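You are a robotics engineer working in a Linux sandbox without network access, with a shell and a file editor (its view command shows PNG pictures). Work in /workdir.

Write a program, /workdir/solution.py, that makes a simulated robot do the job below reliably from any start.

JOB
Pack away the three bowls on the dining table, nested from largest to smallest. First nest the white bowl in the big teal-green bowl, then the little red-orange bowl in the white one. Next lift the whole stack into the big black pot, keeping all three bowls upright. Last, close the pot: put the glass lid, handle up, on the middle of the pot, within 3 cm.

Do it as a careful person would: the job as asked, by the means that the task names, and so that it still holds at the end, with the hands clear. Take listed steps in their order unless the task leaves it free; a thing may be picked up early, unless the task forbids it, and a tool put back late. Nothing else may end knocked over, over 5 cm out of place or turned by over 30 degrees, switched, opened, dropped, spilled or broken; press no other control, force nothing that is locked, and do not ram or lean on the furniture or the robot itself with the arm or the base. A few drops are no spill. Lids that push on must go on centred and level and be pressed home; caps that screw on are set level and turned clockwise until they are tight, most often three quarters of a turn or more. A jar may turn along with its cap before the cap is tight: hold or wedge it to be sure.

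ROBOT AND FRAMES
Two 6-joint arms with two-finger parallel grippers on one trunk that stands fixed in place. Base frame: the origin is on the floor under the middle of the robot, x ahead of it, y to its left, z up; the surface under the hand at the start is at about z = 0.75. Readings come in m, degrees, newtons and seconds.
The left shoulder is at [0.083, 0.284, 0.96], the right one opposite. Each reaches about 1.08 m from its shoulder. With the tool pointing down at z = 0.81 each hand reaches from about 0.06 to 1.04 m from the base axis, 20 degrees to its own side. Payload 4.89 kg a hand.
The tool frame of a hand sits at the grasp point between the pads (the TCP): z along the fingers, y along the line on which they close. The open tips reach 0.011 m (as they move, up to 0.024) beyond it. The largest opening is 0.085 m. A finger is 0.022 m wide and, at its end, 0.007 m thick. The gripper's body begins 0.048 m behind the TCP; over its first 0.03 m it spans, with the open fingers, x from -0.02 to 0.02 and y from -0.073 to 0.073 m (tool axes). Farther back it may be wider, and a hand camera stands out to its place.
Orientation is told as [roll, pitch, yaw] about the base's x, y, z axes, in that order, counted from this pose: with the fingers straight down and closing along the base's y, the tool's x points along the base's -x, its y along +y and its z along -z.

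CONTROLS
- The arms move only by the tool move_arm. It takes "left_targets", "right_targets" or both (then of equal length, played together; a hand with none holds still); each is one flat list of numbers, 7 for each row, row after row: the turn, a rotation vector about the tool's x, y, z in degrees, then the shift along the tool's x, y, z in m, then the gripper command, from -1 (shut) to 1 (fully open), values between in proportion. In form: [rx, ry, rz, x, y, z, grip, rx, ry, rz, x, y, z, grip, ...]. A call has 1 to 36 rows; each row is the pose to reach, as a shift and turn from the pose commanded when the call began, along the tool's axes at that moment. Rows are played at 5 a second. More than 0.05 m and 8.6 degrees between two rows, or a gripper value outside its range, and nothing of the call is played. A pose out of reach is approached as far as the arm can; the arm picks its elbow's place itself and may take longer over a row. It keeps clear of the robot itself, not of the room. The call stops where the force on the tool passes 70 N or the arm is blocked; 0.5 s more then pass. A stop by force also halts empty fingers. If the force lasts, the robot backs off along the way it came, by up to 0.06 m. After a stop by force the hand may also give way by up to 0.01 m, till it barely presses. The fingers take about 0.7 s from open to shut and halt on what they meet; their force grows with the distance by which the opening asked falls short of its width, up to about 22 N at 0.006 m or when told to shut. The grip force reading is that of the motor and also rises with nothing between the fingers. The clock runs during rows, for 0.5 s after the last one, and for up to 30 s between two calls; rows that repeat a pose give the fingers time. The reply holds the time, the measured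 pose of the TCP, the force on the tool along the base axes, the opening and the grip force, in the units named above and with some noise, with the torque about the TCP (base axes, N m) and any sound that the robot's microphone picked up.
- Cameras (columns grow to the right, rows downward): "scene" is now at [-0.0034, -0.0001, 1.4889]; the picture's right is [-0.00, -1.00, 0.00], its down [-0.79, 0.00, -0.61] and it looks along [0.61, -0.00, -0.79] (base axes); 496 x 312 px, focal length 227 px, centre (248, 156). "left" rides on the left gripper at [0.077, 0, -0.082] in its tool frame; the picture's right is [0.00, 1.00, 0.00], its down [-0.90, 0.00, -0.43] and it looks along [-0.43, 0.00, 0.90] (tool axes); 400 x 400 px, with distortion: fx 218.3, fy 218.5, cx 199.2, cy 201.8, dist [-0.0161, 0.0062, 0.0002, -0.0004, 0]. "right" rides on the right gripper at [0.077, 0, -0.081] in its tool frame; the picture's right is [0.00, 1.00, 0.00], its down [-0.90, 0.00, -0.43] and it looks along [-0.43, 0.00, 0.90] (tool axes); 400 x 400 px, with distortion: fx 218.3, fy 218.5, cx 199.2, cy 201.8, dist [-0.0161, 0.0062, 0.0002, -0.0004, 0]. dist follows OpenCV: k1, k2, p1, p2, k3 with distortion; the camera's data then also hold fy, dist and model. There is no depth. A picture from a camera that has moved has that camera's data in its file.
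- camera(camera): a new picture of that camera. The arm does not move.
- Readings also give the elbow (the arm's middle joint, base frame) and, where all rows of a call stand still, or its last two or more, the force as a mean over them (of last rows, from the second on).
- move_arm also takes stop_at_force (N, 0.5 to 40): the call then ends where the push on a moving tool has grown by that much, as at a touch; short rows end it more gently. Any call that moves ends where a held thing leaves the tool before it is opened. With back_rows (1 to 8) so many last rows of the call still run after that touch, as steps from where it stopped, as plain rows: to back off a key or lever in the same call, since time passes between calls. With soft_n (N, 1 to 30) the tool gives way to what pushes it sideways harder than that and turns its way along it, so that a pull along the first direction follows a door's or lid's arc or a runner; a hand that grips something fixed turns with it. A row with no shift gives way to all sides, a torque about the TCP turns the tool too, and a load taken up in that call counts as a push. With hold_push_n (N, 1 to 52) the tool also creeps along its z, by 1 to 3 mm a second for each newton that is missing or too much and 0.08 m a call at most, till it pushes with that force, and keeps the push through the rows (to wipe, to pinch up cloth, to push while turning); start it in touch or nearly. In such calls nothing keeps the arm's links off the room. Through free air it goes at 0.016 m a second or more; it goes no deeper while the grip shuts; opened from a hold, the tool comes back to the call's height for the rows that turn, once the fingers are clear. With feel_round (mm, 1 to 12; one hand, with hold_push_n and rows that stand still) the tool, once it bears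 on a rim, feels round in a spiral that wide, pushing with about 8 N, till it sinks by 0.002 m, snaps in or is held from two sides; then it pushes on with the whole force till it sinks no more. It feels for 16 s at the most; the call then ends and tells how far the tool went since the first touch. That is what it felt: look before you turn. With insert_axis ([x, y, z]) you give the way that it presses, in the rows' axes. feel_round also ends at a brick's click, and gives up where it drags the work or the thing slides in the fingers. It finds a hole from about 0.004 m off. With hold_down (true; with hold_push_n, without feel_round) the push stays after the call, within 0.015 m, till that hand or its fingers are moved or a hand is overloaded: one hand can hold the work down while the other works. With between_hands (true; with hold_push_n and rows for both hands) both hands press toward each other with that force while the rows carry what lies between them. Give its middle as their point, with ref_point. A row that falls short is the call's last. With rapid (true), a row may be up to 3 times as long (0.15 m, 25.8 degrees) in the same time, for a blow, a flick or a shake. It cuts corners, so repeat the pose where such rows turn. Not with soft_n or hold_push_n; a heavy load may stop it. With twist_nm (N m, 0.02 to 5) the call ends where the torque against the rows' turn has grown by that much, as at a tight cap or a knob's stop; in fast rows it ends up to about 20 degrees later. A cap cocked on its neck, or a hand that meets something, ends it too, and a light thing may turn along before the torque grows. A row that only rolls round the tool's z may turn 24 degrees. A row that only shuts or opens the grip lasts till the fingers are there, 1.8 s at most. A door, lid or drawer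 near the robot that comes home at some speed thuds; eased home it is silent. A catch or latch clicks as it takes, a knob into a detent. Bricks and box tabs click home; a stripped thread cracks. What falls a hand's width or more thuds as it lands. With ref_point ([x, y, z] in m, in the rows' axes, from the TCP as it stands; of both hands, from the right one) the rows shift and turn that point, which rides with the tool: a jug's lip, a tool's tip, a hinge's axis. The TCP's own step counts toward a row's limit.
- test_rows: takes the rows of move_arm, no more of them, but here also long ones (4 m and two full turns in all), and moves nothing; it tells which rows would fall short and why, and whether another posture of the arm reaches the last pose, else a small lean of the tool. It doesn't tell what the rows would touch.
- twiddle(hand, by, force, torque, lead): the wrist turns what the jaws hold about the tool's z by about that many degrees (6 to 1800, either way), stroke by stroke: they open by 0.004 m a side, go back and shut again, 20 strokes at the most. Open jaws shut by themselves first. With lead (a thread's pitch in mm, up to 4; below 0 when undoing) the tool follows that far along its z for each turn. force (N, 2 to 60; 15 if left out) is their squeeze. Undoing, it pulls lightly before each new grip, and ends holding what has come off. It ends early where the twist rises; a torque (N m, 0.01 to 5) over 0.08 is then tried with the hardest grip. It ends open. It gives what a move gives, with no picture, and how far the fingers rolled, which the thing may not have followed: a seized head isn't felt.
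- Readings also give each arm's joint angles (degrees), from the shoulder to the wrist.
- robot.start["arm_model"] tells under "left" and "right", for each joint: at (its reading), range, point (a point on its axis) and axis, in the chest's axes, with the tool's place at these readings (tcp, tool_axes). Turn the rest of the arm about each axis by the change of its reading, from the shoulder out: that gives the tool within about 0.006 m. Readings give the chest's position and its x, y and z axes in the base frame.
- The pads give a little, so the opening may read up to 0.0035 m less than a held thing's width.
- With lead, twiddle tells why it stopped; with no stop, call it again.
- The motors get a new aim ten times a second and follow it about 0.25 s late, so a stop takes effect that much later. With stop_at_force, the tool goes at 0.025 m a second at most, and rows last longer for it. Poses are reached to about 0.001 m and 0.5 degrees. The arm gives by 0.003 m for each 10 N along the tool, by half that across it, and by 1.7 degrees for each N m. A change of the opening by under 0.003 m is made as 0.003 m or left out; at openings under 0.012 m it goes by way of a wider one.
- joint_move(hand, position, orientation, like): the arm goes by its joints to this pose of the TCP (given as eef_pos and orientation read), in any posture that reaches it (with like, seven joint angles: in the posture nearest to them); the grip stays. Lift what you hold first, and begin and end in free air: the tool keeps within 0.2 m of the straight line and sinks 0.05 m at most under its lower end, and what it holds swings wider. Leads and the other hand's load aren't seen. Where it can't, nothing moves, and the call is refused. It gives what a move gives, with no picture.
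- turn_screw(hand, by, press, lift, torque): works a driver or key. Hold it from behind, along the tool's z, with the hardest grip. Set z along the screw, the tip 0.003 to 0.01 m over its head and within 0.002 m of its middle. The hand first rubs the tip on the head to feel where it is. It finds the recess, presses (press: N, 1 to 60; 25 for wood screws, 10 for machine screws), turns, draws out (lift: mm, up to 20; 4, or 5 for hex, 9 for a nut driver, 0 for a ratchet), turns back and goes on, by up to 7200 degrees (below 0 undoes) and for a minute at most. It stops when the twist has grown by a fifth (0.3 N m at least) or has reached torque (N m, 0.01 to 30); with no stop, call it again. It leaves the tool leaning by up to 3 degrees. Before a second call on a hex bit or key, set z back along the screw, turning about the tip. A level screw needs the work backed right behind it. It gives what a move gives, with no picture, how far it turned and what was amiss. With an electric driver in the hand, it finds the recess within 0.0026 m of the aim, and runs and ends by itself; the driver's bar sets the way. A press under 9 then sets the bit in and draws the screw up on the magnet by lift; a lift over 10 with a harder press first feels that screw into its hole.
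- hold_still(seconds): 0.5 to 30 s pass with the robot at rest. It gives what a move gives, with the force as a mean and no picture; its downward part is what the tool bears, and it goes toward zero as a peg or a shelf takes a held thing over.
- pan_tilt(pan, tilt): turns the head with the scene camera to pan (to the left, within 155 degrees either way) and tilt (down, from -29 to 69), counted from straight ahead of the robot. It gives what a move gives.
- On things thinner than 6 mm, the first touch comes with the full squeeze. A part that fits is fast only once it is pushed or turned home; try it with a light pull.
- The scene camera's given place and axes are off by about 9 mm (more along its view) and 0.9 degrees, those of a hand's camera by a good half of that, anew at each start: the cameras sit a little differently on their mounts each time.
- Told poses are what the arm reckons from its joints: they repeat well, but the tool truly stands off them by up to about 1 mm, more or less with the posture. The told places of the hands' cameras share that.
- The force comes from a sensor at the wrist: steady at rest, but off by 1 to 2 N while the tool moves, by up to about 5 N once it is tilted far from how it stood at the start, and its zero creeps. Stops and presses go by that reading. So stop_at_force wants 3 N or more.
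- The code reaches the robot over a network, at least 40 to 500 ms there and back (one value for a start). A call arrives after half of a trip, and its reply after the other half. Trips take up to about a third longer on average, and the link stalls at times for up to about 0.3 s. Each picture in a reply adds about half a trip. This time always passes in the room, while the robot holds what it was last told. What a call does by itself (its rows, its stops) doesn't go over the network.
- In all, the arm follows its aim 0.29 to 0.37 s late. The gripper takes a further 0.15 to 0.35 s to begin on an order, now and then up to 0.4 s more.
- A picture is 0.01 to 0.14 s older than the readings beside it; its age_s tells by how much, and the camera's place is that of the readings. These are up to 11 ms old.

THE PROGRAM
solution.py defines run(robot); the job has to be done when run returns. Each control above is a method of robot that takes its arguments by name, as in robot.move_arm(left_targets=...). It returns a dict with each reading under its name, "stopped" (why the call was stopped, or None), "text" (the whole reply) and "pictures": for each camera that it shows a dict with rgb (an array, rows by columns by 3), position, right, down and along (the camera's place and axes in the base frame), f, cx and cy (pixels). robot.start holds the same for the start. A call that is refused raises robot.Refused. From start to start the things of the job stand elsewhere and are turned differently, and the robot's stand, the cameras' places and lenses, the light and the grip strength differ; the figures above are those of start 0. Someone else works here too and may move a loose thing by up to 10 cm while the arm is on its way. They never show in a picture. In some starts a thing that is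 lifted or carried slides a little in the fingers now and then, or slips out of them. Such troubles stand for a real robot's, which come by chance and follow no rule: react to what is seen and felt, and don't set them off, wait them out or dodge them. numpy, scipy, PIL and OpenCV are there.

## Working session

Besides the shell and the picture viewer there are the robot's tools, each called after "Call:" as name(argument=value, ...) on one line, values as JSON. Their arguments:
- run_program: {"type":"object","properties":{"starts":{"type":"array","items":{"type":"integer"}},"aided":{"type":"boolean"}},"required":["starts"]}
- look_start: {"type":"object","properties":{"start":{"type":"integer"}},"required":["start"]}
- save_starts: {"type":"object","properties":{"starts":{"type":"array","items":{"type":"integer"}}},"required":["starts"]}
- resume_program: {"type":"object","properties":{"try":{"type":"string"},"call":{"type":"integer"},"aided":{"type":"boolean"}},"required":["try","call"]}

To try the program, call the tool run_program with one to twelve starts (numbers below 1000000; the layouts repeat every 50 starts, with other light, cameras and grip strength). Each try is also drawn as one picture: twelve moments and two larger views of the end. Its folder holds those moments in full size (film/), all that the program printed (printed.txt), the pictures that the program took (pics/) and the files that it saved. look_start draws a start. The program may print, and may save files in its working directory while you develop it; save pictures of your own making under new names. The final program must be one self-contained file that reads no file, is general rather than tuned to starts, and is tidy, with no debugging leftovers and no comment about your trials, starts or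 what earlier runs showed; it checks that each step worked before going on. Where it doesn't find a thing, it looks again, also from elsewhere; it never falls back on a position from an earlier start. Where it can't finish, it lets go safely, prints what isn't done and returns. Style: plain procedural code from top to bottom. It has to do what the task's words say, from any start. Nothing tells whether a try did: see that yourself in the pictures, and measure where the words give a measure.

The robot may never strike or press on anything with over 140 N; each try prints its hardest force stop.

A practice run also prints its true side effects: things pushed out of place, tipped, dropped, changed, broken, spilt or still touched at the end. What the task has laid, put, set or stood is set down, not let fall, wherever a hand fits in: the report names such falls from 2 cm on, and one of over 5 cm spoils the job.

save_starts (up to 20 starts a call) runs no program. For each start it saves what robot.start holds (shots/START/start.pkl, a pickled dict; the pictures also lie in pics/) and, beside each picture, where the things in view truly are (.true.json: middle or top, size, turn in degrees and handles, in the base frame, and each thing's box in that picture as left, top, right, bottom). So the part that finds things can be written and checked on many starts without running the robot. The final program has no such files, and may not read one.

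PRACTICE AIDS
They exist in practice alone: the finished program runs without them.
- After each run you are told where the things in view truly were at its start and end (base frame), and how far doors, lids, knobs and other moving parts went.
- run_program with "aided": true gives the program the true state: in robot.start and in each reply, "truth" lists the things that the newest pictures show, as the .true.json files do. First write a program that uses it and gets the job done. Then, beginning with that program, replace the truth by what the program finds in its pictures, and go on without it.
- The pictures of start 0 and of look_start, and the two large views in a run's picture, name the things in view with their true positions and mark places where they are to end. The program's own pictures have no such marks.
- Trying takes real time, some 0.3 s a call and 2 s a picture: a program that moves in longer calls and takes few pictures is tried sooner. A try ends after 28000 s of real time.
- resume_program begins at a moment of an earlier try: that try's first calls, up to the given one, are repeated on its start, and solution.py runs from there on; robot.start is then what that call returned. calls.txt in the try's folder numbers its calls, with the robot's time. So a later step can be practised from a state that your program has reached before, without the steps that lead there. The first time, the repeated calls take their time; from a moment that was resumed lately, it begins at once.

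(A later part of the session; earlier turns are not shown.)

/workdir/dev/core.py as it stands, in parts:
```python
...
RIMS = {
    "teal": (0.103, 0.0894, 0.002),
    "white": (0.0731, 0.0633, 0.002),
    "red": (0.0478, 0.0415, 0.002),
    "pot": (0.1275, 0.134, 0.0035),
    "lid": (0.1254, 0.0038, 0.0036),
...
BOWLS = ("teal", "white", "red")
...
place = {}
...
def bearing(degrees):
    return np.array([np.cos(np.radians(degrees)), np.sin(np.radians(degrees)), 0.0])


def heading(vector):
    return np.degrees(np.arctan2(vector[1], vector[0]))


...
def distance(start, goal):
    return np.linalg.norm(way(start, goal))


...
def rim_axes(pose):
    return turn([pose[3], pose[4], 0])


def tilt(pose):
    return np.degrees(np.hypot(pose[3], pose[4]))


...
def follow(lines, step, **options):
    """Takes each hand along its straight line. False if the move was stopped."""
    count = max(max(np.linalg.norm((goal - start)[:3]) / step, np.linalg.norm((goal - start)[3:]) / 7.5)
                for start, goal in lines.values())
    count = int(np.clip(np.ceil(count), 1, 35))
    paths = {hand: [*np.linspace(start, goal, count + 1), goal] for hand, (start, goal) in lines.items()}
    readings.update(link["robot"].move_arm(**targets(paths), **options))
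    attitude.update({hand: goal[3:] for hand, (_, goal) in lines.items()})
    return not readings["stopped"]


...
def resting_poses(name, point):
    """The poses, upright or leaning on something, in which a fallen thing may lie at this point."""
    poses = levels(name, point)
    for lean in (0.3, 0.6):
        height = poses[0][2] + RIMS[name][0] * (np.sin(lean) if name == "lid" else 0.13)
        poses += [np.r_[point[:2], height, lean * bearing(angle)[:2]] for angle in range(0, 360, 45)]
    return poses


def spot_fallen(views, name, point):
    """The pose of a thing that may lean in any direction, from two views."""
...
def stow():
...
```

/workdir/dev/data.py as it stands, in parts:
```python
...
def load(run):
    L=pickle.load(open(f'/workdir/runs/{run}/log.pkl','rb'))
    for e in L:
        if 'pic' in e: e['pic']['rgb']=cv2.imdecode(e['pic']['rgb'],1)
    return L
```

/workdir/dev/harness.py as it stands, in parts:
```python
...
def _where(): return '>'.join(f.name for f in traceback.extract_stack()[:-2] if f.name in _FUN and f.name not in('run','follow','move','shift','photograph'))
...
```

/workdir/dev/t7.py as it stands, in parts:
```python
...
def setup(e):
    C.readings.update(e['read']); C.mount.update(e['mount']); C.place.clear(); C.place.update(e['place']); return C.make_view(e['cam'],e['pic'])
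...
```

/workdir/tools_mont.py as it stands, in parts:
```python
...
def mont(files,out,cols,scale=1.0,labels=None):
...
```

```bash
cd /workdir; sed -n 660,1000p dev/core.py; echo ------; cat dev/harness.py; echo ------; cat dev/x3.py
```

```text
    load.clear()


def roll_down(hand, gap):
    """Rolls a stack that hangs from one hand and just touches the table back onto its foot."""
    shift([other for other in HANDS if other != hand], 0.06 * UP, 0.015)
    outward = SIDE[hand] * tool_axes(attitude[hand])[:, 1]
    for out, down in ((0.75, 0.4), (0.5, 0.6)):
        if holds(hand):
            shift([hand], gap * (out * outward - down * UP), 0.003, stop_at_force=20)


def put_back():
    """Sets what is still held down where it came from, and frees the hands."""
    if not load:
        return
    name = load["name"]
    if holders() and distance(place[name], load["origin"]) > 0.03:
        carry(max(0, POT_HEIGHT + (0.025 if secure() else 0.1) - foot_height(name)) * UP)
        carry(np.zeros(3), angles=load["angles"])
        carry(way(place[name], load["origin"]))
    gap = lower(0)
    if holders() and not secure():
        roll_down(holders()[0], gap)
    let_go(0.02)


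# ---------------------------------------------------------------- the bowls

def roomy(point, names):
    """True if a gripper at this point is clear of these things."""
    return all(distance(point, place[name]) > RIMS[name][0] + 0.05 for name in names)


def rim_pinch(name, pose, side, lean):
    """The pose in which the fingers straddle a bowl's wall at this bearing from its middle."""
    axes = rim_axes(pose) @ tool_axes([-lean, 0, side - 90])
    point = pose[:3] + (RIMS[name][0] - 0.001) * rim_axes(pose) @ bearing(side)
    return tool_pose(point + (0.014 if name == "red" else 0.018) * axes[:, 2], axes)


def free_sides(name, pose):
    """The bearings from which the left hand can get at a bowl, those with a fairly upright hand first."""
    others = [other for other in ("teal", "pot") if distance(pose, place[other]) > 0.08]
    pinches = {side: rim_pinch(name, pose, side, WALL_SLOPE) for side in (90, 125, 55, 160, 20)}
    sides = [side for side, pinch in pinches.items()
             if roomy(pose[:3] + (RIMS[name][0] + 0.02) * bearing(side), others)
             and in_reach({"left": [moved(pinch, 0.12 * UP), pinch]})]
    return sorted(sides, key=lambda side: max(25, np.hypot(*pinches[side][3:5]))) or [90]


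def passing_height(name, target):
    """How high a bowl has to go on its way: over the teal bowl, or over the pot if that is near."""
    route = np.linspace(place[name], place[target], 20)
    near_pot = min(distance(point, place["pot"]) for point in route) < RIMS["pot"][0] + RIMS[name][0] + 0.05
    return (POT_HEIGHT if near_pot else RIMS["teal"][1]) + 0.028


def open_stretch(name, target):
    """The first part of a bowl's way, as far as it keeps well clear of the other things."""
    step, stretch = 0.01 * bearing(heading(way(place[name], place[target]))), np.zeros(3)
    for _ in range(12):
        ahead = moved(place[name], stretch + step)
        if all(distance(ahead, place[other]) > RIMS[name][0] + RIMS[other][0] + 0.06
               for other in place if other != name):
            stretch = stretch + step
    return stretch


def set_in_bowl(name, into, side):
    """Carries the held bowl over the larger one and sets it down in there."""
    height = passing_height(name, into)
    if not lift(height, open_stretch(name, into)):
        return False
    if not carry(np.zeros(3), angles=np.array([-10.0, 0, side - 90])):
        return False
    for _ in range(3):
        # A little beyond the middle, the knuckle stays clear of the teal rim.
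        if not line_up(into, -0.005 * bearing(side), ["left"], 0.004):
            return False
        gap = lower(foot_height(into) + BOWL_FLOOR)
        if not holds("left"):
            return False
        if gap < 0.016:
            let_go(0.009)
            return True
        if not lift(height):
            return False
    return False


def nest(name, into):
    misses = 0
    for _ in range(ATTEMPTS):
        if nested(name):
            return
        find(name, "left")
        sides = free_sides(name, place[name])
        side = sides[misses // 2 % len(sides)]
        end_side = free_sides(name, standing(name, place[into]))[0]
        if take(name, lambda pose: {"left": rim_pinch(name, pose, side, WALL_SLOPE)}, 0.028, misses < 4):
            set_in_bowl(name, into, end_side)
        else:
            misses += 1
        put_back()
    if not nested(name):
        raise RuntimeError(f"the {name} bowl doesn't get into the {into} one")


# ---------------------------------------------------------------- the stack

def stack_pinch(pose, pitch, yaw):
    """Poses for both hands on opposite sides of the teal rim, shallow enough to reach far into the pot."""
    axes = tool_axes([0, pitch, yaw])
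    rim = rim_axes(pose) if tilt(pose) > 4 else np.eye(3)
    radius, depth = (0.0987, 0.0178) if pitch == 0 else (0.0992, 0.0138)
    return {hand: tool_pose(pose[:3] + rim @ (SIDE[hand] * radius * axes[:, 1] - depth * UP), axes) for hand in HANDS}


def stack_angles():
    """The most upright pitch and yaw with which both hands get the stack into the pot."""
    across = way(place["teal"], place["pot"])
    across *= 1 + 0.02 / np.linalg.norm(across)
    for pitch in (0, -10, -20):
        for yaw in (0, 20, -20, 40, -40):
            goals = stack_pinch(place["teal"], pitch, yaw)
            routes = {hand: [moved(goal, 0.16 * UP), moved(goal, 0.16 * UP + across), moved(goal, across)]
                      for hand, goal in goals.items()}
            if all(roomy(goal, ["pot"]) for goal in goals.values()) and in_reach(routes):
                return pitch, yaw
    raise RuntimeError("the hands can't reach both the stack and the pot")


def set_in_pot():
    """Carries the held stack over the pot and lowers it until the knuckles meet the pot's rim."""
    if not lift(POT_HEIGHT + 0.022):
        return False
    uneven = (tool("left")[2] - tool("right")[2]) / 2
    if abs(uneven) > 0.004:
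        move({hand: moved(tool(hand), -SIDE[hand] * uneven * UP) for hand in HANDS}, 0.004)
        place["teal"][3:] = 0
    across = tool_axes(attitude["left"])[:, 1]
    place["teal"][:3] += across * (across @ ((tool("left") + tool("right"))[:3] / 2 - place["teal"][:3]))
    if not line_up("pot", 0, HANDS, 0.004):
        return False
    if lower(POT_HEIGHT - 0.05) > 0 or (secure() and not line_up("pot", 0, HANDS, 0.001)):
        return False
    for gap in (0.019, 0.019, 0.021, 0.024, 0.028):
        if lower(POT_FLOOR) < gap or not secure():
            let_go(0.005)
            return True
        push = across @ np.add(readings["left_ft_force"], readings["right_ft_force"])
        carry(0.004 * UP + np.copysign(0.0015, push) * across)
    return False


def stack_in_pot():
    """True if the stack stands in the pot. A stack that has come apart is nested anew."""
    find("pot", "left")
    if not nested("red"):
        nest("white", "teal")
        nest("red", "white")
    upright = max(tilt(place[name]) for name in BOWLS) < 15
    return upright and distance(place["teal"], place["pot"]) < 0.025 and foot_height("teal") < POT_FLOOR + 0.012


def stow():
    misses = 0
    for _ in range(ATTEMPTS):
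        if stack_in_pot():
            return
        pitch, yaw = stack_angles()
        if take("teal", lambda pose: stack_pinch(pose, pitch, yaw), 0.028, misses < 4):
            set_in_pot()
        else:
            misses += 1
        put_back()
    if not stack_in_pot():
        raise RuntimeError("the stack doesn't get into the pot")


# ---------------------------------------------------------------- the lid

def handle_pinch(pose, pitch, yaw):
    return tool_pose(pose[:3] + 0.037 * rim_axes(pose)[:, 2], rim_axes(pose) @ tool_axes([0, pitch, yaw]))


def lid_angles(handle, end_yaw):
    """Pitch and yaw for taking the handle such that the hand also reaches the top of the pot."""
    yaws = sorted((yaw for yaw in (handle, handle - 180) if -100 < yaw < 150), key=lambda yaw: abs(yaw - end_yaw))
    for pitch in (-20, -10, -30, 0, 10, 20):
        for yaw in yaws:
            goal = handle_pinch(place["lid"], pitch, yaw)
            end = handle_pinch(standing("lid", place["pot"], POT_HEIGHT + 0.04), pitch, end_yaw)
            if in_reach({"right": [goal, np.r_[goal[:2], end[2], goal[3:]], end]}):
                return pitch, yaw
    raise RuntimeError("the hand can't reach both the lid and the pot")


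def set_on_pot(pitch, yaw):
    """Carries the held lid over the pot and sets it down, while the left hand's camera watches."""
    opening["left"] = WIDE
    if not lift(POT_HEIGHT + 0.03):
        return False
    travel({"left": np.r_[place["pot"][:2] + 0.24 * bearing(130)[:2], 1.08, 0, -15, -50]})
    if not carry(0.4 * way(place["lid"], place["pot"]), angles=np.array([0.0, pitch, yaw])):
        return False
    if not line_up("pot", 0, HANDS, 0.004):
        return False
    if abs(lower(POT_HEIGHT)) > 0.012 or not holds("right"):
        return False
    let_go(0.03)
    return True


def closed(view):
    """True if the lid lies level on the middle of the pot, with none of the pot's rim beside it."""
    if abs(foot_height("lid") - POT_HEIGHT) > 0.012:
        return False
    beside = spot(without([view], "lid"), "pot", [place["pot"]], 0.13, KNOWN, 0.12)
    if beside is not None:
        place["pot"] = beside
    return tilt(place["lid"]) < 6 and distance(place["lid"], place["pot"]) < 0.012


def close():
    misses = 0
    for _ in range(ATTEMPTS):
        view = find("lid", "right")
        if closed(view):
            return
        end_yaw = heading(way(ARM_BASE["right"], place["pot"]))
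        pitch, yaw = lid_angles(handle_heading(view, place["lid"]), end_yaw)
        if take("lid", lambda pose: {"right": handle_pinch(pose, pitch, yaw)}, 0.045, misses < 4):
            set_on_pot(pitch, end_yaw)
        else:
            misses += 1
        put_back()
    if not closed(find("lid", "right")):
        raise RuntimeError("the lid doesn't get onto the pot")


# ---------------------------------------------------------------- the job

def survey():
    """Gets a first place for every thing and calibrates the hands' cameras."""
    view = make_view("scene", link["robot"].start["pictures"]["scene"])
    for name in RIMS:
        pose = spot_from_head(view, name)
        if pose is not None:
            place[name] = pose
    calibrate("right", "lid")
    calibrate("left", "white")
    find("pot", "left")


def run(robot):
    link["robot"] = robot
    readings.update(robot.start)
    attitude.update({hand: tool(hand)[3:] for hand in HANDS})
    to_do = ["nest the white bowl", "nest the red bowl", "lift the stack into the pot", "put the lid on the pot"]
    try:
        survey()
        nest("white", "teal")
        to_do.pop(0)
        nest("red", "white")
        to_do.pop(0)
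        stow()
        to_do.pop(0)
        close()
        print("Done: the bowls are nested in the closed pot.")
    except (RuntimeError, robot.Refused) as trouble:
        print(f"Stopped, because {trouble}. Not done: {'; '.join(to_do)}.")
        put_back()
    park(HANDS)
------


# ======================= DEV HARNESS (logging only) =======================
import pickle, traceback, time as _time
_NAMES={'white':'soup bowl','teal':'snack bowl','red':'salsa bowl','pot':'stock pot','lid':'pot lid'}
_LOG=[]; _TXT=[]; _W={}; _EV=[]
def _say(*a): _TXT.append(' '.join(str(x) for x in a))
def _f(v,n=4): return '['+' '.join(f'{x:.{n}f}' for x in v)+']'
def _where(): return '>'.join(f.name for f in traceback.extract_stack()[:-2] if f.name in _FUN and f.name not in('run','follow','move','shift','photograph'))
def _truth(r):
    T={t['name']:t for t in r.get('truth',[]) or [] if 'centre' in t}
    for k,n in _NAMES.items():
        if n in T:
            t=T[n]
            if k in _W and (np.linalg.norm(np.array(t['centre'])-_W[k]['centre'])>0.0015 or abs(t['tilt']-_W[k]['tilt'])>1):
                _say('      TRUE',k,t['centre'],'yaw',t['yaw'],'tilt',t['tilt'],t['foot_top_z'])
                d=np.linalg.norm(np.array(t['centre'])-_W[k]['centre'])
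                if d>0.012 and not any(readings[h+'_width']>0.0015 and opening[h]==0 for h in HANDS) and t['foot_top_z'][0]<0.752 and _W[k]['foot_top_z'][0]<0.752: _EV.append(f"t{readings['clock']:.0f} MOVED {k} {d:.3f}")
            _W[k]=t
    return {k:T[n] for k,n in _NAMES.items() if n in T}
class _Proxy:
    def __init__(s,robot): s._r=robot; s.Refused=robot.Refused; s.start={k:v for k,v in robot.start.items() if k!='truth'}; s.n=0
    def __getattr__(s,m):
        def call(**kw):
            s.n+=1; w=_where()
            try: r=getattr(s._r,m)(**kw)
            except Exception as e: _say('REFUSED',m,w,e); _EV.append('REFUSED '+str(e)[:100]); raise
            if m=='camera':
                c=kw['camera']; p=dict(r['pictures'][c]); p['rgb']=cv2.imencode('.png',p['rgb'])[1]; T=_truth(r)
                _LOG.append(dict(cam=c,tag=w,n=s.n,pic=p,truth=T,known=dict(_W),mount={k:v.copy() for k,v in mount.items()},place={k:v.copy() for k,v in place.items()},load=dict(load),read={k:v for k,v in readings.items() if k not in('pictures','truth','text','arm_model')}))
                _say(f'#{s.n} pic{len(_LOG)-1} {c} {w}')
            elif m=='test_rows':
                if 'every row' not in r['text']: _say(f'#{s.n} reach',w,r['text'][:300].replace('\n',' '))
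            else:
                for h in HANDS:
                    if h+'_targets' in kw: _say(f"#{s.n} t={r['clock']:.1f} {w} {h} p={r[h+'_eef_pos']} o={r[h+'_orientation']} F={r[h+'_ft_force']} T={r[h+'_wrist_torque']} w={r[h+'_width']}",('STOP '+r['stopped'][:90]) if r['stopped'] else '',*[f'{k}={v}' for k,v in r.items() if 'sound' in k or 'short' in k or 'heard' in k])
                if r['stopped'] and not ('as much as was asked' in r['stopped'] and 'lower' in w): _EV.append(f"t{r['clock']:.0f} {w}: {r['stopped'][11:50]} z{r['left_eef_pos'][2]:.2f}/{r['right_eef_pos'][2]:.2f}")
            return {k:v for k,v in r.items() if k!='truth'}
        return call
_FUN={k for k,v in list(globals().items()) if callable(v) and getattr(v,'__module__',None)==__name__ and not k.startswith('_')}
_spot,_refine,_run,_fit_mount,_handle=spot,refine,run,fit_mount,handle_heading
_SC=[]
def refine(*a):
    r=_refine(*a); _SC.append(r); return r
def spot(views,name,guesses,span,slack,least):
    _SC.clear(); t0=_time.process_time(); p=_spot(views,name,guesses,span,slack,least); s=''
    sc=[x[1] for x in _SC if p is not None and x[0] is p] or [max([x[1] for x in _SC]+[0])]
    if p is not None:
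        s=f'{_f(p[:3])} tilt {tilt(p):.1f}'
        if name in _W: t=_W[name]; s+=f" ERR {_f((p[:2]-t['centre'][:2])*1000,1)} dz {(p[2]-RIMS[name][1]-t['foot_top_z'][0])*1000:.1f} truetilt {t['tilt']}"
    else: _EV.append(f"t{readings['clock']:.0f} none:{name}@{_where().split('>')[-1]}") if 'nested' not in _where() and 'closed' not in _where() else None
    _say(f"      spot {name} {'+'.join(v['camera'] for v in views)} span {span} geo {sc[0]:.2f} cpu {_time.process_time()-t0:.1f}",s or 'NONE')
    return p
def fit_mount(*a):
    r=_fit_mount(*a); _say('      mount',_f(r[0][:3]*1000,1),_f(np.degrees(r[0][3:]),2),round(r[1],2)); return r
def handle_heading(*a):
    r=_handle(*a); _say('      handle',r,'true',_W.get('lid',{}).get('yaw')); return r
def run(robot):
    readings.update(robot.start); _truth(robot.start)
    try: _run(_Proxy(robot))
    except Exception: print(traceback.format_exc()[-900:]); _say(traceback.format_exc())
    finally:
        pickle.dump(_LOG,open('log.pkl','wb')); open('log.txt','w').write('\n'.join(_TXT)); print('clock',readings['clock'],'|',' | '.join(_EV)[:900])
------

# ---- experiment: forced releases in transit
_carry=carry; _todo={'white':2,'red':1,'lid':2}; _rng=[]
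def carry(offset,step=0.025,angles=None,**o):
    name=load['name']
    if not _rng: _rng.append(np.random.default_rng(int(abs(link['robot'].start['right_eef_pos'][0])*1e4)))
    n=np.linalg.norm(offset[:2])
    if _todo.get(name,0)>0 and n>0.04 and 'put_back' not in _where() and (name=='red' or 'lift' not in _where()):
        _todo[name]-=1; tg={'white':'teal','lid':'pot'}.get(name); f=_rng[0].uniform(0.3,0.9) if name=='red' else (distance(place[name],place[tg])-(_rng[0].uniform(0.09,0.15) if name=='white' else _rng[0].uniform(0.10,0.25)))/n
        if _carry(offset*f,step,angles):
            tgt={'white':'teal','red':'teal','lid':'pot'}[name]; d=distance(place[name],place[tgt]); p=place[name].copy(); h=foot_height(name)
            w=readings[load['hands'][0]+'_width']; grip(load['hands'],w+0.008); link['robot'].hold_still(seconds=1.5); grip(load['hands'],0); photograph(['scene']); t=_W[name]
            print(f"REL {name} h{h:.2f} go{distance(p,load['origin']):.2f} to{d:.2f} -> tilt{t['tilt']} foot{t['foot_top_z'][0]:.3f} slid{distance(p,np.array(t['centre'])):.2f} to{distance(place[tgt],np.array(t['centre'])):.2f}")
        return secure()
    return _carry(offset,step,angles,**o)
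```

```bash
cd /workdir; ls runs | tail -30; grep -n "REFUSED" -B25 -A12 runs/014_start56/log.txt | cut -c1-260
```

```text
011_start11
011_start12
011_start13
011_start4
011_start8
011_start9
012_start14
012_start15
012_start16
012_start17
012_start18
012_start19
012_start50
012_start51
012_start52
012_start53
012_start54
012_start55
013_start56
013_start57
013_start58
013_start59
013_start60
013_start61
014_start56
014_start57
014_start58
014_start59
014_start60
014_start62
158-      spot teal left span 0.18 geo 0.34 cpu 0.3 [0.3559 0.0952 0.8399] tilt 1.1 ERR [-0.1 0.2] dz 0.5 truetilt 0
159-      spot white left span 0.04 geo 0.06 cpu 0.5 NONE
160-#153 t=245.1 nest>find>look_down>travel left p=[0.3785, 0.2471, 0.9504] o=[0.1, 0.1, -28.7] F=[-0.4, 0.3, -0.6] T=[-0.03, -0.07, 0.0] w=0.0847 
161-#154 pic38 left nest>find>look_down
162-#155 t=247.1 nest>find>look_down left p=[0.4167, 0.3168, 0.98] o=[0.1, 0.1, -28.7] F=[-0.4, 0.2, -0.6] T=[-0.03, -0.06, 0.0] w=0.0847 
163-#156 pic39 left nest>find>look_down
164-      spot white left+left span 0.03 geo 0.23 cpu 10.0 [0.3756 0.2490 0.8323] tilt 24.7 ERR [-3.4 8.0] dz 64.0 truetilt 58
165-#157 reach nest>free_sides>in_reach left hand would fall short: row 2 (row 2: the arm would meet the robot's body; short by 0.013 m and 0.0 degrees; no clear posture reaches the last pose from here; it does with the tool turned by [-9.0, 11.0, -4.0] degree
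166-#158 reach nest>free_sides>in_reach left hand would fall short: row 2 (row 2: the arm would meet the robot's body; short by 0.104 m and 0.0 degrees; another posture of the arm reaches the last pose)
167-#160 reach nest>free_sides>in_reach left hand would fall short: row 1, 2 (row 1: the arm would meet the robot's body; short by 0.012 m and 9.0 degrees; another posture of the arm reaches the last pose)
168-#167 t=263.0 nest>take>travel left p=[0.4298, 0.2592, 0.9307] o=[10.0, 5.8, -68.8] F=[-0.2, 1.2, 0.0] T=[-0.16, 0.0, -0.02] w=0.028 
169-#168 t=264.5 nest>take>travel left p=[0.4297, 0.2602, 0.9261] o=[10.0, 5.7, -68.8] F=[-0.2, 0.3, 0.2] T=[-0.05, -0.02, 0.0] w=0.028 
170-#169 pic40 left nest>take
171-      spot white left span 0.12 geo 0.10 cpu 0.1 [0.3516 0.2501 0.8323] tilt 24.7 ERR [-27.4 9.1] dz 64.0 truetilt 58
172-#170 t=266.9 nest>put_back>let_go left p=[0.422, 0.2507, 0.9849] o=[10.1, 5.7, -68.8] F=[-0.2, 0.4, -0.2] T=[-0.04, -0.02, -0.02] w=0.028 
173-#171 t=269.0 nest>nested>find>look_down>travel left p=[0.3554, 0.0952, 1.0] o=[0.2, 0.0, -47.7] F=[-0.4, 0.4, -0.1] T=[-0.06, -0.04, 0.0] w=0.0851 
174-#172 pic41 left nest>nested>find>look_down
175-      spot teal left span 0.18 geo 0.34 cpu 0.4 [0.3557 0.0955 0.8393] tilt 0.4 ERR [-0.3 0.5] dz -0.1 truetilt 0
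176-      spot white left span 0.04 geo 0.03 cpu 0.5 NONE
177-#173 t=272.4 nest>find>look_down>travel left p=[0.3517, 0.2503, 0.9488] o=[-0.2, -0.3, -30.3] F=[-0.6, -0.1, -0.3] T=[0.02, -0.1, 0.0] w=0.0851 
178-#174 pic42 left nest>find>look_down
179-#175 t=274.5 nest>find>look_down left p=[0.3915, 0.3193, 0.9807] o=[0.0, 0.1, -30.0] F=[-0.1, -0.1, -0.3] T=[0.01, -0.03, 0.0] w=0.0851 
180-#176 pic43 left nest>find>look_down
181-      spot white left+left span 0.03 geo 0.28 cpu 10.7 [0.3848 0.2672 0.8245] tilt 57.8 ERR [5.8 26.2] dz 56.2 truetilt 58
182-#180 reach nest>free_sides>in_reach left hand would fall short: row 1, 2 (row 1: the arm would meet the robot's body; short by 0.004 m and 5.0 degrees; another posture of the arm reaches the last pose)
183:REFUSED move_arm nest>take>travel row 12 steps farther than a row can; nothing moved
184-#188 t=290.8 put_back>let_go left p=[0.3917, 0.319, 1.0404] o=[0.1, 0.1, -30.0] F=[-0.3, 0.7, -0.5] T=[-0.1, -0.04, -0.02] w=0.0276 
185-#189 t=292.4 park>travel left p=[0.3916, 0.3188, 1.0994] o=[0.1, 0.1, -30.0] F=[-0.2, 0.9, -0.5] T=[-0.13, -0.04, -0.02] w=0.0276 
186-#190 t=294.7 park>travel left p=[0.4505, 0.5202, 1.0996] o=[0.0, 0.1, 0.0] F=[-0.1, 0.5, -0.6] T=[-0.08, -0.03, 0.0] w=0.0276 
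```

```bash
cd /workdir; cat dev/data.py dev/t7.py dev/t9.py tools_mont.py; grep -n "TRUE white" runs/014_start5[679]/log.txt runs/014_start62/log.txt | cut -c1-200; python3 - <<'E'
import pickle,cv2,numpy as np
L=pickle.load(open('runs/014_start56/log.pkl','rb'))
ims=[]
for i in (41,42,43,40):
    im=cv2.imdecode(L[i]['pic']['rgb'],1); ims.append(im)
L2=pickle.load(open('runs/014_start57/log.pkl','rb'))
for i,e in enumerate(L2): print(i,e['cam'],e['tag'],e['known']['white']['tilt'])
cv2.imwrite('v/a.png',np.hstack(ims)[...,::-1])
E
```

```text
import pickle,cv2,numpy as np,glob,json,sys
sys.path.insert(0,'/workdir')
from tools_mont import mont
def load(run):
    L=pickle.load(open(f'/workdir/runs/{run}/log.pkl','rb'))
    for e in L:
        if 'pic' in e: e['pic']['rgb']=cv2.imdecode(e['pic']['rgb'],1)
    return L
import sys; sys.path.insert(0,'/workdir/dev')
from data import *
import core as C, os
def setup(e):
    C.readings.update(e['read']); C.mount.update(e['mount']); C.place.clear(); C.place.update(e['place']); return C.make_view(e['cam'],e['pic'])
if __name__=='__main__':
  for r in sorted(os.listdir('/workdir/runs')):
    if not r.startswith('012'): continue
    L=load(r); out=[]
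    for e in ([e for e in L if e['tag']=='stow>stack_in_pot>find'][-1],[e for e in L if e['tag']=='close>find'][-1],[e for e in L if e['tag']=='close>find'][0]):
        v=setup(e); best=(0,0,0)
        c=e['known']['pot' if 'stow' in e['tag'] else 'lid']['centre']
        for g in C.levels('lid',c):
            for st,col in C.search([v],'lid',g,0.18):
                p,sc=C.refine([v],'lid',st,g,C.LOOSE); best=max(best,(sc*(0.3+0.7*col),sc,col))
        out.append(' '.join(f'{x:.2f}' for x in best))
    print(r,' | '.join(out))
import sys,time; sys.path.insert(0,'/workdir/dev')
from t7 import *
from multiprocessing import Pool
_r=C.refine; SC=[]
def refine(*a):
    r=_r(*a); SC.append(r); return r
C.refine=refine
def job(r):
    L=load(r); out=[]; seen=set()
    for i,e in enumerate(L):
        for k,cam in (('white','left'),('lid','right'),('red','left')):
            t=e['known'][k]; key=(k,round(t['centre'][0],2),round(t['centre'][1],2))
            if e['cam']==cam and e['tag'] in('nest>find','close>find') and k in e['truth'] and key not in seen and np.linalg.norm(np.array(e['pic']['position'][:2])-t['centre'][:2])<0.17 and i>15 and t['foot_top_z'][0]<0.752:
                seen.add(key); V=[setup(e)]
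                for f in sorted(L,key=lambda f:abs(f['n']-e['n'])):
                    d=np.linalg.norm(np.array(f['pic']['position'])-e['pic']['position'])
                    if f['cam']==cam and 0.04<d<0.3 and f['known'][k]['centre']==t['centre'] and k in f['truth'] and not f['load']: V.append(setup(f)); break
                g=np.array(t['centre'][:2])+np.random.default_rng(i).uniform(-.05,.05,2); t0=time.process_time(); SC.clear(); p=C.spot_fallen(V,k,g)
                s=f"{r[9:]} {i} {k} true {t['tilt']} n{len(V)} cpu {time.process_time()-t0:.0f} "
                if p is None: s+='NONE'
                else:
                    n=C.rim_axes(p)[:,2]; c=p[:3]+n*{'white':-.0307,'red':-.0198,'lid':.029}[k]
                    s+=f"geo {[x[1] for x in SC if x[0] is p][0]:.2f} tilt {C.tilt(p):.1f} dir {C.heading(n):.0f} err {np.round((c-t['centre'])*1000)}"
                out.append(s)
    return '\n'.join(out)
if __name__=='__main__':
    with Pool(6) as P: print('\n'.join(P.map(job,[f'013_start{k}' for k in range(56,62)])))
import sys,cv2,numpy as np
def mont(files,out,cols,scale=1.0,labels=None):
    ims=[cv2.imread(f) if isinstance(f,str) else f for f in files]
    ims=[cv2.resize(i,None,fx=scale,fy=scale,interpolation=cv2.INTER_CUBIC if scale>1 else cv2.INTER_AREA) for i in ims]
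    h=max(i.shape[0] for i in ims);w=max(i.shape[1] for i in ims)
    rows=(len(ims)+cols-1)//cols
    M=np.zeros((rows*h,cols*w,3),np.uint8)
    for k,i in enumerate(ims):
        y,x=k//cols*h,k%cols*w
        M[y:y+i.shape[0],x:x+i.shape[1]]=i
        if labels: cv2.putText(M,str(labels[k]),(x+3,y+14),0,0.5,(0,255,255),1,cv2.LINE_AA)
    cv2.imwrite(out,M)
runs/014_start56/log.txt:62:      TRUE white [0.397, 0.346, 0.803] yaw -173.0 tilt 4 [0.765, 0.84]
runs/014_start56/log.txt:69:      TRUE white [0.397, 0.413, 0.783] yaw -158.0 tilt 0 [0.75, 0.815]
runs/014_start56/log.txt:93:      TRUE white [0.392, 0.417, 0.801] yaw -163.0 tilt 5 [0.76, 0.843]
runs/014_start56/log.txt:101:      TRUE white [0.379, 0.241, 0.809] yaw -176.0 tilt 58 [0.705, 0.914]
runs/014_start57/log.txt:61:      TRUE white [0.378, 0.182, 0.803] yaw 165.0 tilt 3 [0.765, 0.841]
runs/014_start57/log.txt:69:      TRUE white [0.399, 0.087, 0.81] yaw 179.0 tilt 67 [0.7, 0.92]
runs/014_start59/log.txt:63:      TRUE white [0.378, 0.218, 0.803] yaw -87.0 tilt 4 [0.765, 0.84]
runs/014_start59/log.txt:71:      TRUE white [0.397, 0.137, 0.808] yaw -102.0 tilt 58 [0.712, 0.903]
runs/014_start59/log.txt:114:      TRUE white [0.396, 0.154, 0.821] yaw -94.0 tilt 55 [0.729, 0.914]
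runs/014_start59/log.txt:123:      TRUE white [0.438, 0.161, 0.783] yaw -42.0 tilt 0 [0.75, 0.815]
runs/014_start59/log.txt:146:      TRUE white [0.434, 0.165, 0.802] yaw -45.0 tilt 5 [0.761, 0.843]
runs/014_start59/log.txt:152:      TRUE white [0.443, -0.016, 0.898] yaw -45.0 tilt 7 [0.853, 0.944]
runs/014_start59/log.txt:162:      TRUE white [0.444, -0.015, 0.789] yaw -45.0 tilt 0 [0.757, 0.822]
runs/014_start59/log.txt:259:      TRUE white [0.445, -0.015, 0.813] yaw -46.0 tilt 0 [0.78, 0.846]
runs/014_start59/log.txt:269:      TRUE white [0.72, 0.026, 0.949] yaw -46.0 tilt 1 [0.915, 0.983]
runs/014_start59/log.txt:279:      TRUE white [0.72, 0.025, 0.861] yaw -46.0 tilt 1 [0.827, 0.894]
runs/014_start59/log.txt:295:      TRUE white [0.72, 0.027, 0.794] yaw -47.0 tilt 0 [0.762, 0.827]
runs/014_start62/log.txt:63:      TRUE white [0.376, 0.319, 0.803] yaw -7.0 tilt 3 [0.766, 0.84]
runs/014_start62/log.txt:71:      TRUE white [0.397, 0.186, 0.808] yaw 2.0 tilt 58 [0.712, 0.903]
runs/014_start62/log.txt:114:      TRUE white [0.397, 0.204, 0.822] yaw 5.0 tilt 56 [0.729, 0.914]
runs/014_start62/log.txt:123:      TRUE white [0.451, 0.178, 0.809] yaw 76.0 tilt 57 [0.727, 0.89]
runs/014_start62/log.txt:160:      TRUE white [0.454, 0.199, 0.815] yaw 87.0 tilt 58 [0.726, 0.903]
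runs/014_start62/log.txt:166:      TRUE white [0.416, 0.043, 0.923] yaw 12.0 tilt 8 [0.88, 0.966]
runs/014_start62/log.txt:176:      TRUE white [0.415, 0.046, 0.789] yaw 14.0 tilt 0 [0.757, 0.822]
runs/014_start62/log.txt:274:      TRUE white [0.414, 0.047, 0.812] yaw 12.0 tilt 0 [0.78, 0.845]
runs/014_start62/log.txt:284:      TRUE white [0.717, 0.091, 0.948] yaw 12.0 tilt 0 [0.915, 0.981]
runs/014_start62/log.txt:294:      TRUE white [0.715, 0.09, 0.861] yaw 12.0 tilt 0 [0.828, 0.894]
runs/014_start62/log.txt:310:      TRUE white [0.72, 0.09, 0.794] yaw 11.0 tilt 0 [0.762, 0.827]
0 right survey>calibrate>find>look_down 0
1 right survey>calibrate 0
2 right survey>calibrate 0
3 right survey>calibrate 0
4 right survey>calibrate 0
5 left survey>calibrate>find>look_down 0
6 left survey>calibrate 0
7 left survey>calibrate 0
8 left survey>calibrate 0
9 left survey>calibrate 0
10 left survey>find>look_down 0
11 left nest>nested>find>look_down 0
12 left nest>find>look_down 0
13 left nest>take 0
14 left nest>take 0
15 left nest>set_in_bowl>lift 3
16 scene nest>set_in_bowl>line_up>carry 67
17 left nest>nested>find>look_down 67
18 left nest>find>look_down 67
19 left nest>find>look_down 67
20 scene nest>find>likely_places 67
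21 scene nest>find>likely_places 67
22 scene nest>find>likely_places 67
23 left nest>find>look_down 67
24 left nest>find>look_down 67
25 left nest>find>look_down 67
26 left nest>find>look_down 67
27 left nest>find>look_down 67
28 left nest>find>look_down 67
29 left nest>find>look_down 67
30 left nest>find>look_down 67
31 left nest>find>look_down 67
32 left nest>find>look_down 67
33 left nest>find>look_down 67
34 left nest>find>look_down 67
35 left nest>find>look_down 67
36 left nest>find>look_down 67
37 left nest>find>look_down 67
38 left nest>find>look_down 67
39 left nest>take 67
40 left nest>nested>find>look_down 67
41 left nest>find>look_down 67
42 left nest>find>look_down 67
43 left nest>take 67
44 left nest>take 67
45 left nest>nested>find>look_down 67
46 left nest>find>look_down 67
47 left nest>find>look_down 67
48 left nest>find>look_down 67
49 left nest>find>look_down 67
50 left nest>find>look_down 67
51 left nest>find>look_down 67
52 scene nest>find>likely_places 67
53 scene nest>find>likely_places 67
54 scene nest>find>likely_places 67
55 left nest>find>look_down 67
56 left nest>find>look_down 67
57 left nest>find>look_down 67
58 left nest>find>look_down 67
59 left nest>find>look_down 67
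60 left nest>find>look_down 67
61 left nest>find>look_down 67
62 left nest>find>look_down 67
63 left nest>find>look_down 67
64 left nest>find>look_down 67
65 left nest>find>look_down 67
66 left nest>find>look_down 67
67 left nest>find>look_down 67
68 left nest>find>look_down 67
69 left nest>find>look_down 67
70 left nest>find>look_down 67
71 left nest>find>look_down 67
72 left nest>find>look_down 67
73 left nest>find>look_down 67
74 left nest>find>look_down 67
75 left nest>find>look_down 67
76 left nest>find>look_down 67
```

View /workdir/v/a.png

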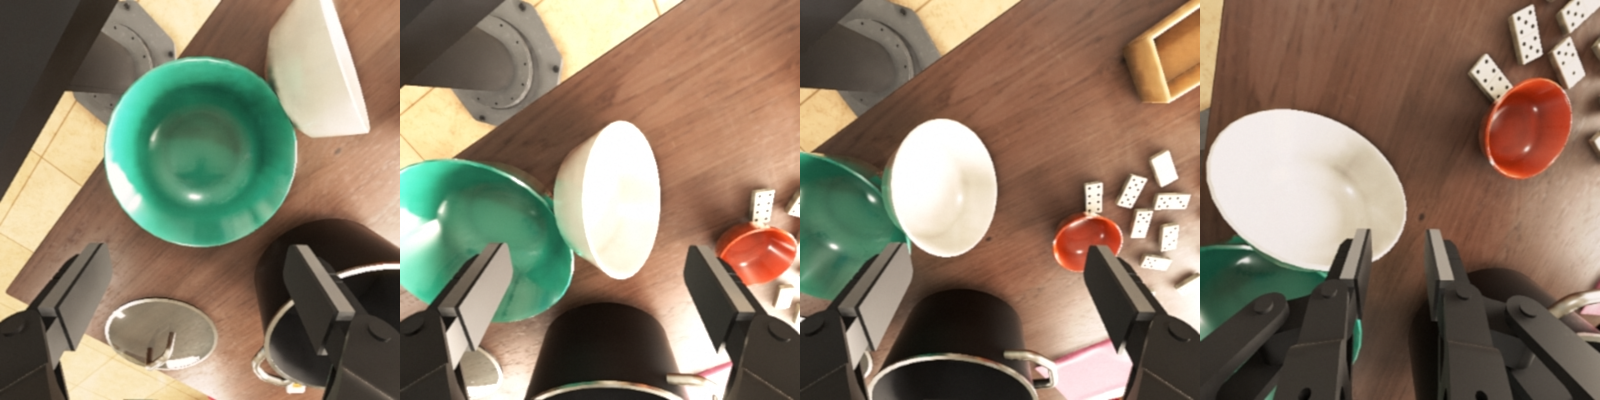

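```bash
cd /workdir; cp dev/core.py dev/core_v3.py; python3 - <<'E'
s=open('dev/core.py').read()
s=s.replace("""np.linalg.norm((goal - start)[3:]) / 7.5)""","""np.abs(goal - start)[3:].sum() / 8)""")
s=s.replace("""    for lean in (0.3, 0.6):
""","""    for lean in (0.3, 0.6, 1.05) if name in BOWLS else (0.3, 0.6):
""")
s=s.replace("""    \"\"\"The poses, upright or leaning on something, in which a fallen thing may lie at this point.\"\"\"""","""    \"\"\"The poses, upright, leaning or on its side, in which a fallen thing may lie at this point.\"\"\"""")
open('dev/core.py','w').write(s)
E
cat > dev/t10.py <<'E'
import sys,time; sys.path.insert(0,'/workdir/dev')
from t7 import *
from multiprocessing import Pool
_r=C.refine; SC=[]
def refine(*a):
    r=_r(*a); SC.append(r); return r
C.refine=refine
def job(a):
    r,i=a; L=load(r); e,f=L[i],L[i+1]; k='white'; t=e['known'][k]
    V=[setup(e),setup(f)]
    g=np.array(t['centre'][:2])+np.random.default_rng(i).uniform(-.05,.05,2); t0=time.process_time(); SC.clear(); p=C.spot_fallen(V,k,g)
    s=f"{r[9:]} {i} {k} true {t['tilt']} off {np.linalg.norm(np.array(e['pic']['position'][:2])-t['centre'][:2]):.2f} cpu {time.process_time()-t0:.0f} "
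    if p is None: s+='NONE %.2f'%max([x[1] for x in SC]+[0])
    else:
        n=C.rim_axes(p)[:,2]; c=p[:3]+n*{'white':-.0307,'red':-.0198,'lid':.029}[k]
        s+=f"geo {[x[1] for x in SC if x[0] is p][0]:.2f} tilt {C.tilt(p):.1f} dir {C.heading(n):.0f} err {np.round((c-t['centre'])*1000)}"
    return s
if __name__=='__main__':
    J=[]
    for r in ['014_start%d'%k for k in (56,57,58,59,60,62)]:
        L=pickle.load(open(f'/workdir/runs/{r}/log.pkl','rb')); i=0
        while i<len(L)-1:
            e,f=L[i],L[i+1]
            if e['tag']==f['tag']=='nest>find>look_down' and f['n']==e['n']+2 and np.linalg.norm(np.array(e['pic']['position'][:2])-e['known']['white']['centre'][:2])<0.2 and e['known']['white']['foot_top_z'][0]<0.752:
                J.append((r,i)); i+=1
            i+=1
    with Pool(6) as P: print('\n'.join(P.map(job,J)))
E
nproc; time python3 dev/t10.py
```

```text
2
56 17 white true 0 off 0.09 cpu 14 geo 0.43 tilt 0.2 dir 10 err [-0.  0. -0.]
56 19 white true 0 off 0.08 cpu 15 geo 0.45 tilt 0.3 dir -36 err [-0.  0. -0.]
56 26 white true 58 off 0.08 cpu 14 geo 0.48 tilt 58.1 dir 77 err [ 0.  1. -0.]
56 30 white true 58 off 0.08 cpu 15 geo 0.42 tilt 58.1 dir 77 err [ 0.  1. -0.]
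56 34 white true 58 off 0.05 cpu 14 geo 0.48 tilt 58.2 dir 77 err [0. 1. 0.]
56 38 white true 58 off 0.08 cpu 15 geo 0.48 tilt 58.1 dir 77 err [0. 1. 0.]
56 42 white true 58 off 0.11 cpu 14 geo 0.48 tilt 58.3 dir 77 err [0. 1. 0.]
57 18 white true 67 off 0.05 cpu 16 NONE 0.13
57 27 white true 67 off 0.04 cpu 14 NONE 0.19
57 57 white true 67 off 0.04 cpu 15 NONE 0.18
58 18 white true 0 off 0.05 cpu 14 geo 0.46 tilt 0.5 dir -164 err [ 2.  0. -0.]
58 20 white true 0 off 0.07 cpu 15 geo 0.45 tilt 0.8 dir -76 err [1. 0. 0.]
58 27 white true 26 off 0.07 cpu 15 geo 0.47 tilt 25.7 dir 94 err [ 1. -1.  1.]
58 29 white true 26 off 0.08 cpu 14 geo 0.48 tilt 25.8 dir 94 err [ 2. -1.  1.]
59 18 white true 58 off 0.05 cpu 15 NONE 0.15
59 23 white true 58 off 0.19 cpu 14 geo 0.49 tilt 58.3 dir 105 err [-0.  0. -1.]
59 25 white true 58 off 0.10 cpu 15 geo 0.47 tilt 58.2 dir 105 err [ 0.  0. -1.]
59 32 white true 0 off 0.05 cpu 14 geo 0.47 tilt 0.9 dir -67 err [-0.  0.  0.]
60 18 white true 20 off 0.06 cpu 15 geo 0.46 tilt 19.9 dir 106 err [-0.  2.  1.]
60 24 white true 0 off 0.09 cpu 14 geo 0.46 tilt 0.8 dir -61 err [-1.  3.  0.]
60 30 white true 0 off 0.08 cpu 15 geo 0.47 tilt 0.7 dir -52 err [-1.  2.  0.]
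60 37 white true 17 off 0.07 cpu 14 geo 0.49 tilt 17.0 dir 102 err [-1.  2.  1.]
62 18 white true 58 off 0.05 cpu 15 geo 0.45 tilt 58.1 dir 99 err [ 1.  1. -0.]
62 23 white true 58 off 0.15 cpu 14 geo 0.45 tilt 58.1 dir 100 err [ 1.  2. -1.]
62 25 white true 58 off 0.10 cpu 14 geo 0.47 tilt 58.2 dir 99 err [ 1.  1. -1.]
62 32 white true 57 off 0.06 cpu 13 geo 0.46 tilt 56.2 dir 77 err [ 2.  1. -1.]
62 36 white true 57 off 0.08 cpu 13 geo 0.45 tilt 56.4 dir 77 err [ 2.  1. -0.]
real	3m30.268s
user	6m32.819s
sys	0m6.433s
```

```bash
cd /workdir; python3 - <<'E'
import sys; sys.path.insert(0,'dev')
from data import *
A=load('014_start57'); B=load('014_start59')
mont([A[18]['pic']['rgb'][...,::-1],A[19]['pic']['rgb'][...,::-1],B[18]['pic']['rgb'][...,::-1],B[19]['pic']['rgb'][...,::-1]],'v/a.png',4)
E
```

```text
(no output)
```

View /workdir/v/a.png

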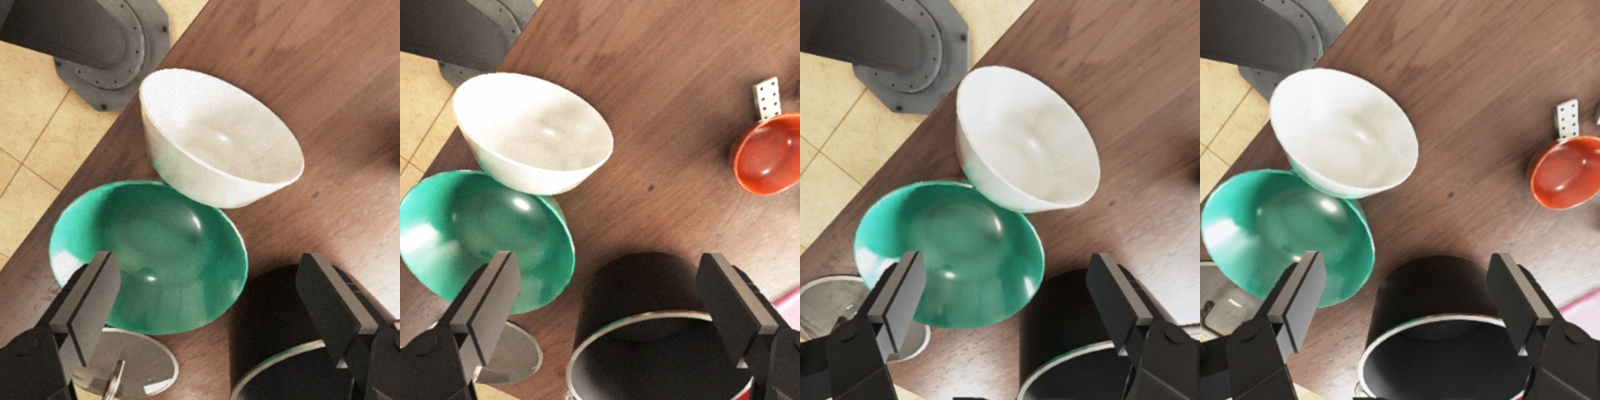

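```bash
cd /workdir; python3 - <<'E'
s=open('dev/core.py').read()
old=s[s.index("    for lean in (0.3, 0.6, 1.05)"):s.index("    return poses\n\n\ndef spot_fallen")]
new='''    for lean, step in ((0.3, 45), (0.6, 45), (1.08, 20))[:3 if name in BOWLS else 2]:
        height = poses[0][2] + RIMS[name][0] * (np.sin(lean) if name == "lid" else 0.13)
        poses += [np.r_[point[:2], height, lean * bearing(angle)[:2]] for angle in range(0, 360, step)]
'''
s=s.replace(old,new)
open('dev/core.py','w').write(s)
E
cat > /tmp/t.py <<'E'
import sys; sys.path.insert(0,'/workdir/dev')
from t10 import *
if __name__=='__main__':
    with Pool(2) as P: print('\n'.join(P.map(job,[('014_start57',18),('014_start57',27),('014_start57',57),('014_start59',18),('014_start62',18),('014_start60',18)])))
E
time python3 /tmp/t.py
```

```text
57 18 white true 67 off 0.05 cpu 17 geo 0.48 tilt 66.2 dir 110 err [ 1.  0. -0.]
57 27 white true 67 off 0.04 cpu 17 geo 0.46 tilt 66.2 dir 110 err [1. 0. 1.]
57 57 white true 67 off 0.04 cpu 17 NONE 0.16
59 18 white true 58 off 0.05 cpu 17 geo 0.49 tilt 58.1 dir 105 err [-0.  0. -0.]
62 18 white true 58 off 0.05 cpu 17 geo 0.45 tilt 58.1 dir 99 err [ 1.  1. -0.]
60 18 white true 20 off 0.06 cpu 17 geo 0.46 tilt 19.9 dir 106 err [-0.  2.  1.]
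real	0m52.428s
user	1m42.477s
sys	0m1.259s
```

```bash
cd /workdir; python3 - <<'E'
s=open('dev/core.py').read()
s=s.replace("for side in (90, 125, 55, 160, 20)}","for side in (90, 125, 55, 160, 20, 195, -15, -50)}")
open('dev/core.py','w').write(s)
x=open('dev/x3.py').read()
x=x.replace("_todo={'white':2,'red':1,'lid':2}","_todo={'white':1,'red':1}").replace("and (name=='red' or 'lift' not in _where())","and 'lift' not in _where()")
x=x.replace("tg={'white':'teal','lid':'pot'}.get(name); f=_rng[0].uniform(0.3,0.9) if name=='red' else (distance(place[name],place[tg])-(_rng[0].uniform(0.09,0.15) if name=='white' else _rng[0].uniform(0.10,0.25)))/n","tg='teal'; f=(distance(place[name],place[tg])-(_rng[0].uniform(0.105,0.125) if name=='white' else _rng[0].uniform(0.05,0.13)))/n")
x+="\ndef stow(): raise RuntimeError('END OF EXPERIMENT')\n"
open('dev/x4.py','w').write(x)
E
cat dev/x4.py; cat dev/core.py dev/harness.py dev/x4.py > solution.py
```

```text
# ---- experiment: forced releases in transit
_carry=carry; _todo={'white':1,'red':1}; _rng=[]
def carry(offset,step=0.025,angles=None,**o):
    name=load['name']
    if not _rng: _rng.append(np.random.default_rng(int(abs(link['robot'].start['right_eef_pos'][0])*1e4)))
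    n=np.linalg.norm(offset[:2])
    if _todo.get(name,0)>0 and n>0.04 and 'put_back' not in _where() and 'lift' not in _where():
        _todo[name]-=1; tg='teal'; f=(distance(place[name],place[tg])-(_rng[0].uniform(0.105,0.125) if name=='white' else _rng[0].uniform(0.05,0.13)))/n
        if _carry(offset*f,step,angles):
            tgt={'white':'teal','red':'teal','lid':'pot'}[name]; d=distance(place[name],place[tgt]); p=place[name].copy(); h=foot_height(name)
            w=readings[load['hands'][0]+'_width']; grip(load['hands'],w+0.008); link['robot'].hold_still(seconds=1.5); grip(load['hands'],0); photograph(['scene']); t=_W[name]
            print(f"REL {name} h{h:.2f} go{distance(p,load['origin']):.2f} to{d:.2f} -> tilt{t['tilt']} foot{t['foot_top_z'][0]:.3f} slid{distance(p,np.array(t['centre'])):.2f} to{distance(place[tgt],np.array(t['centre'])):.2f}")
        return secure()
    return _carry(offset,step,angles,**o)

def stow(): raise RuntimeError('END OF EXPERIMENT')
```

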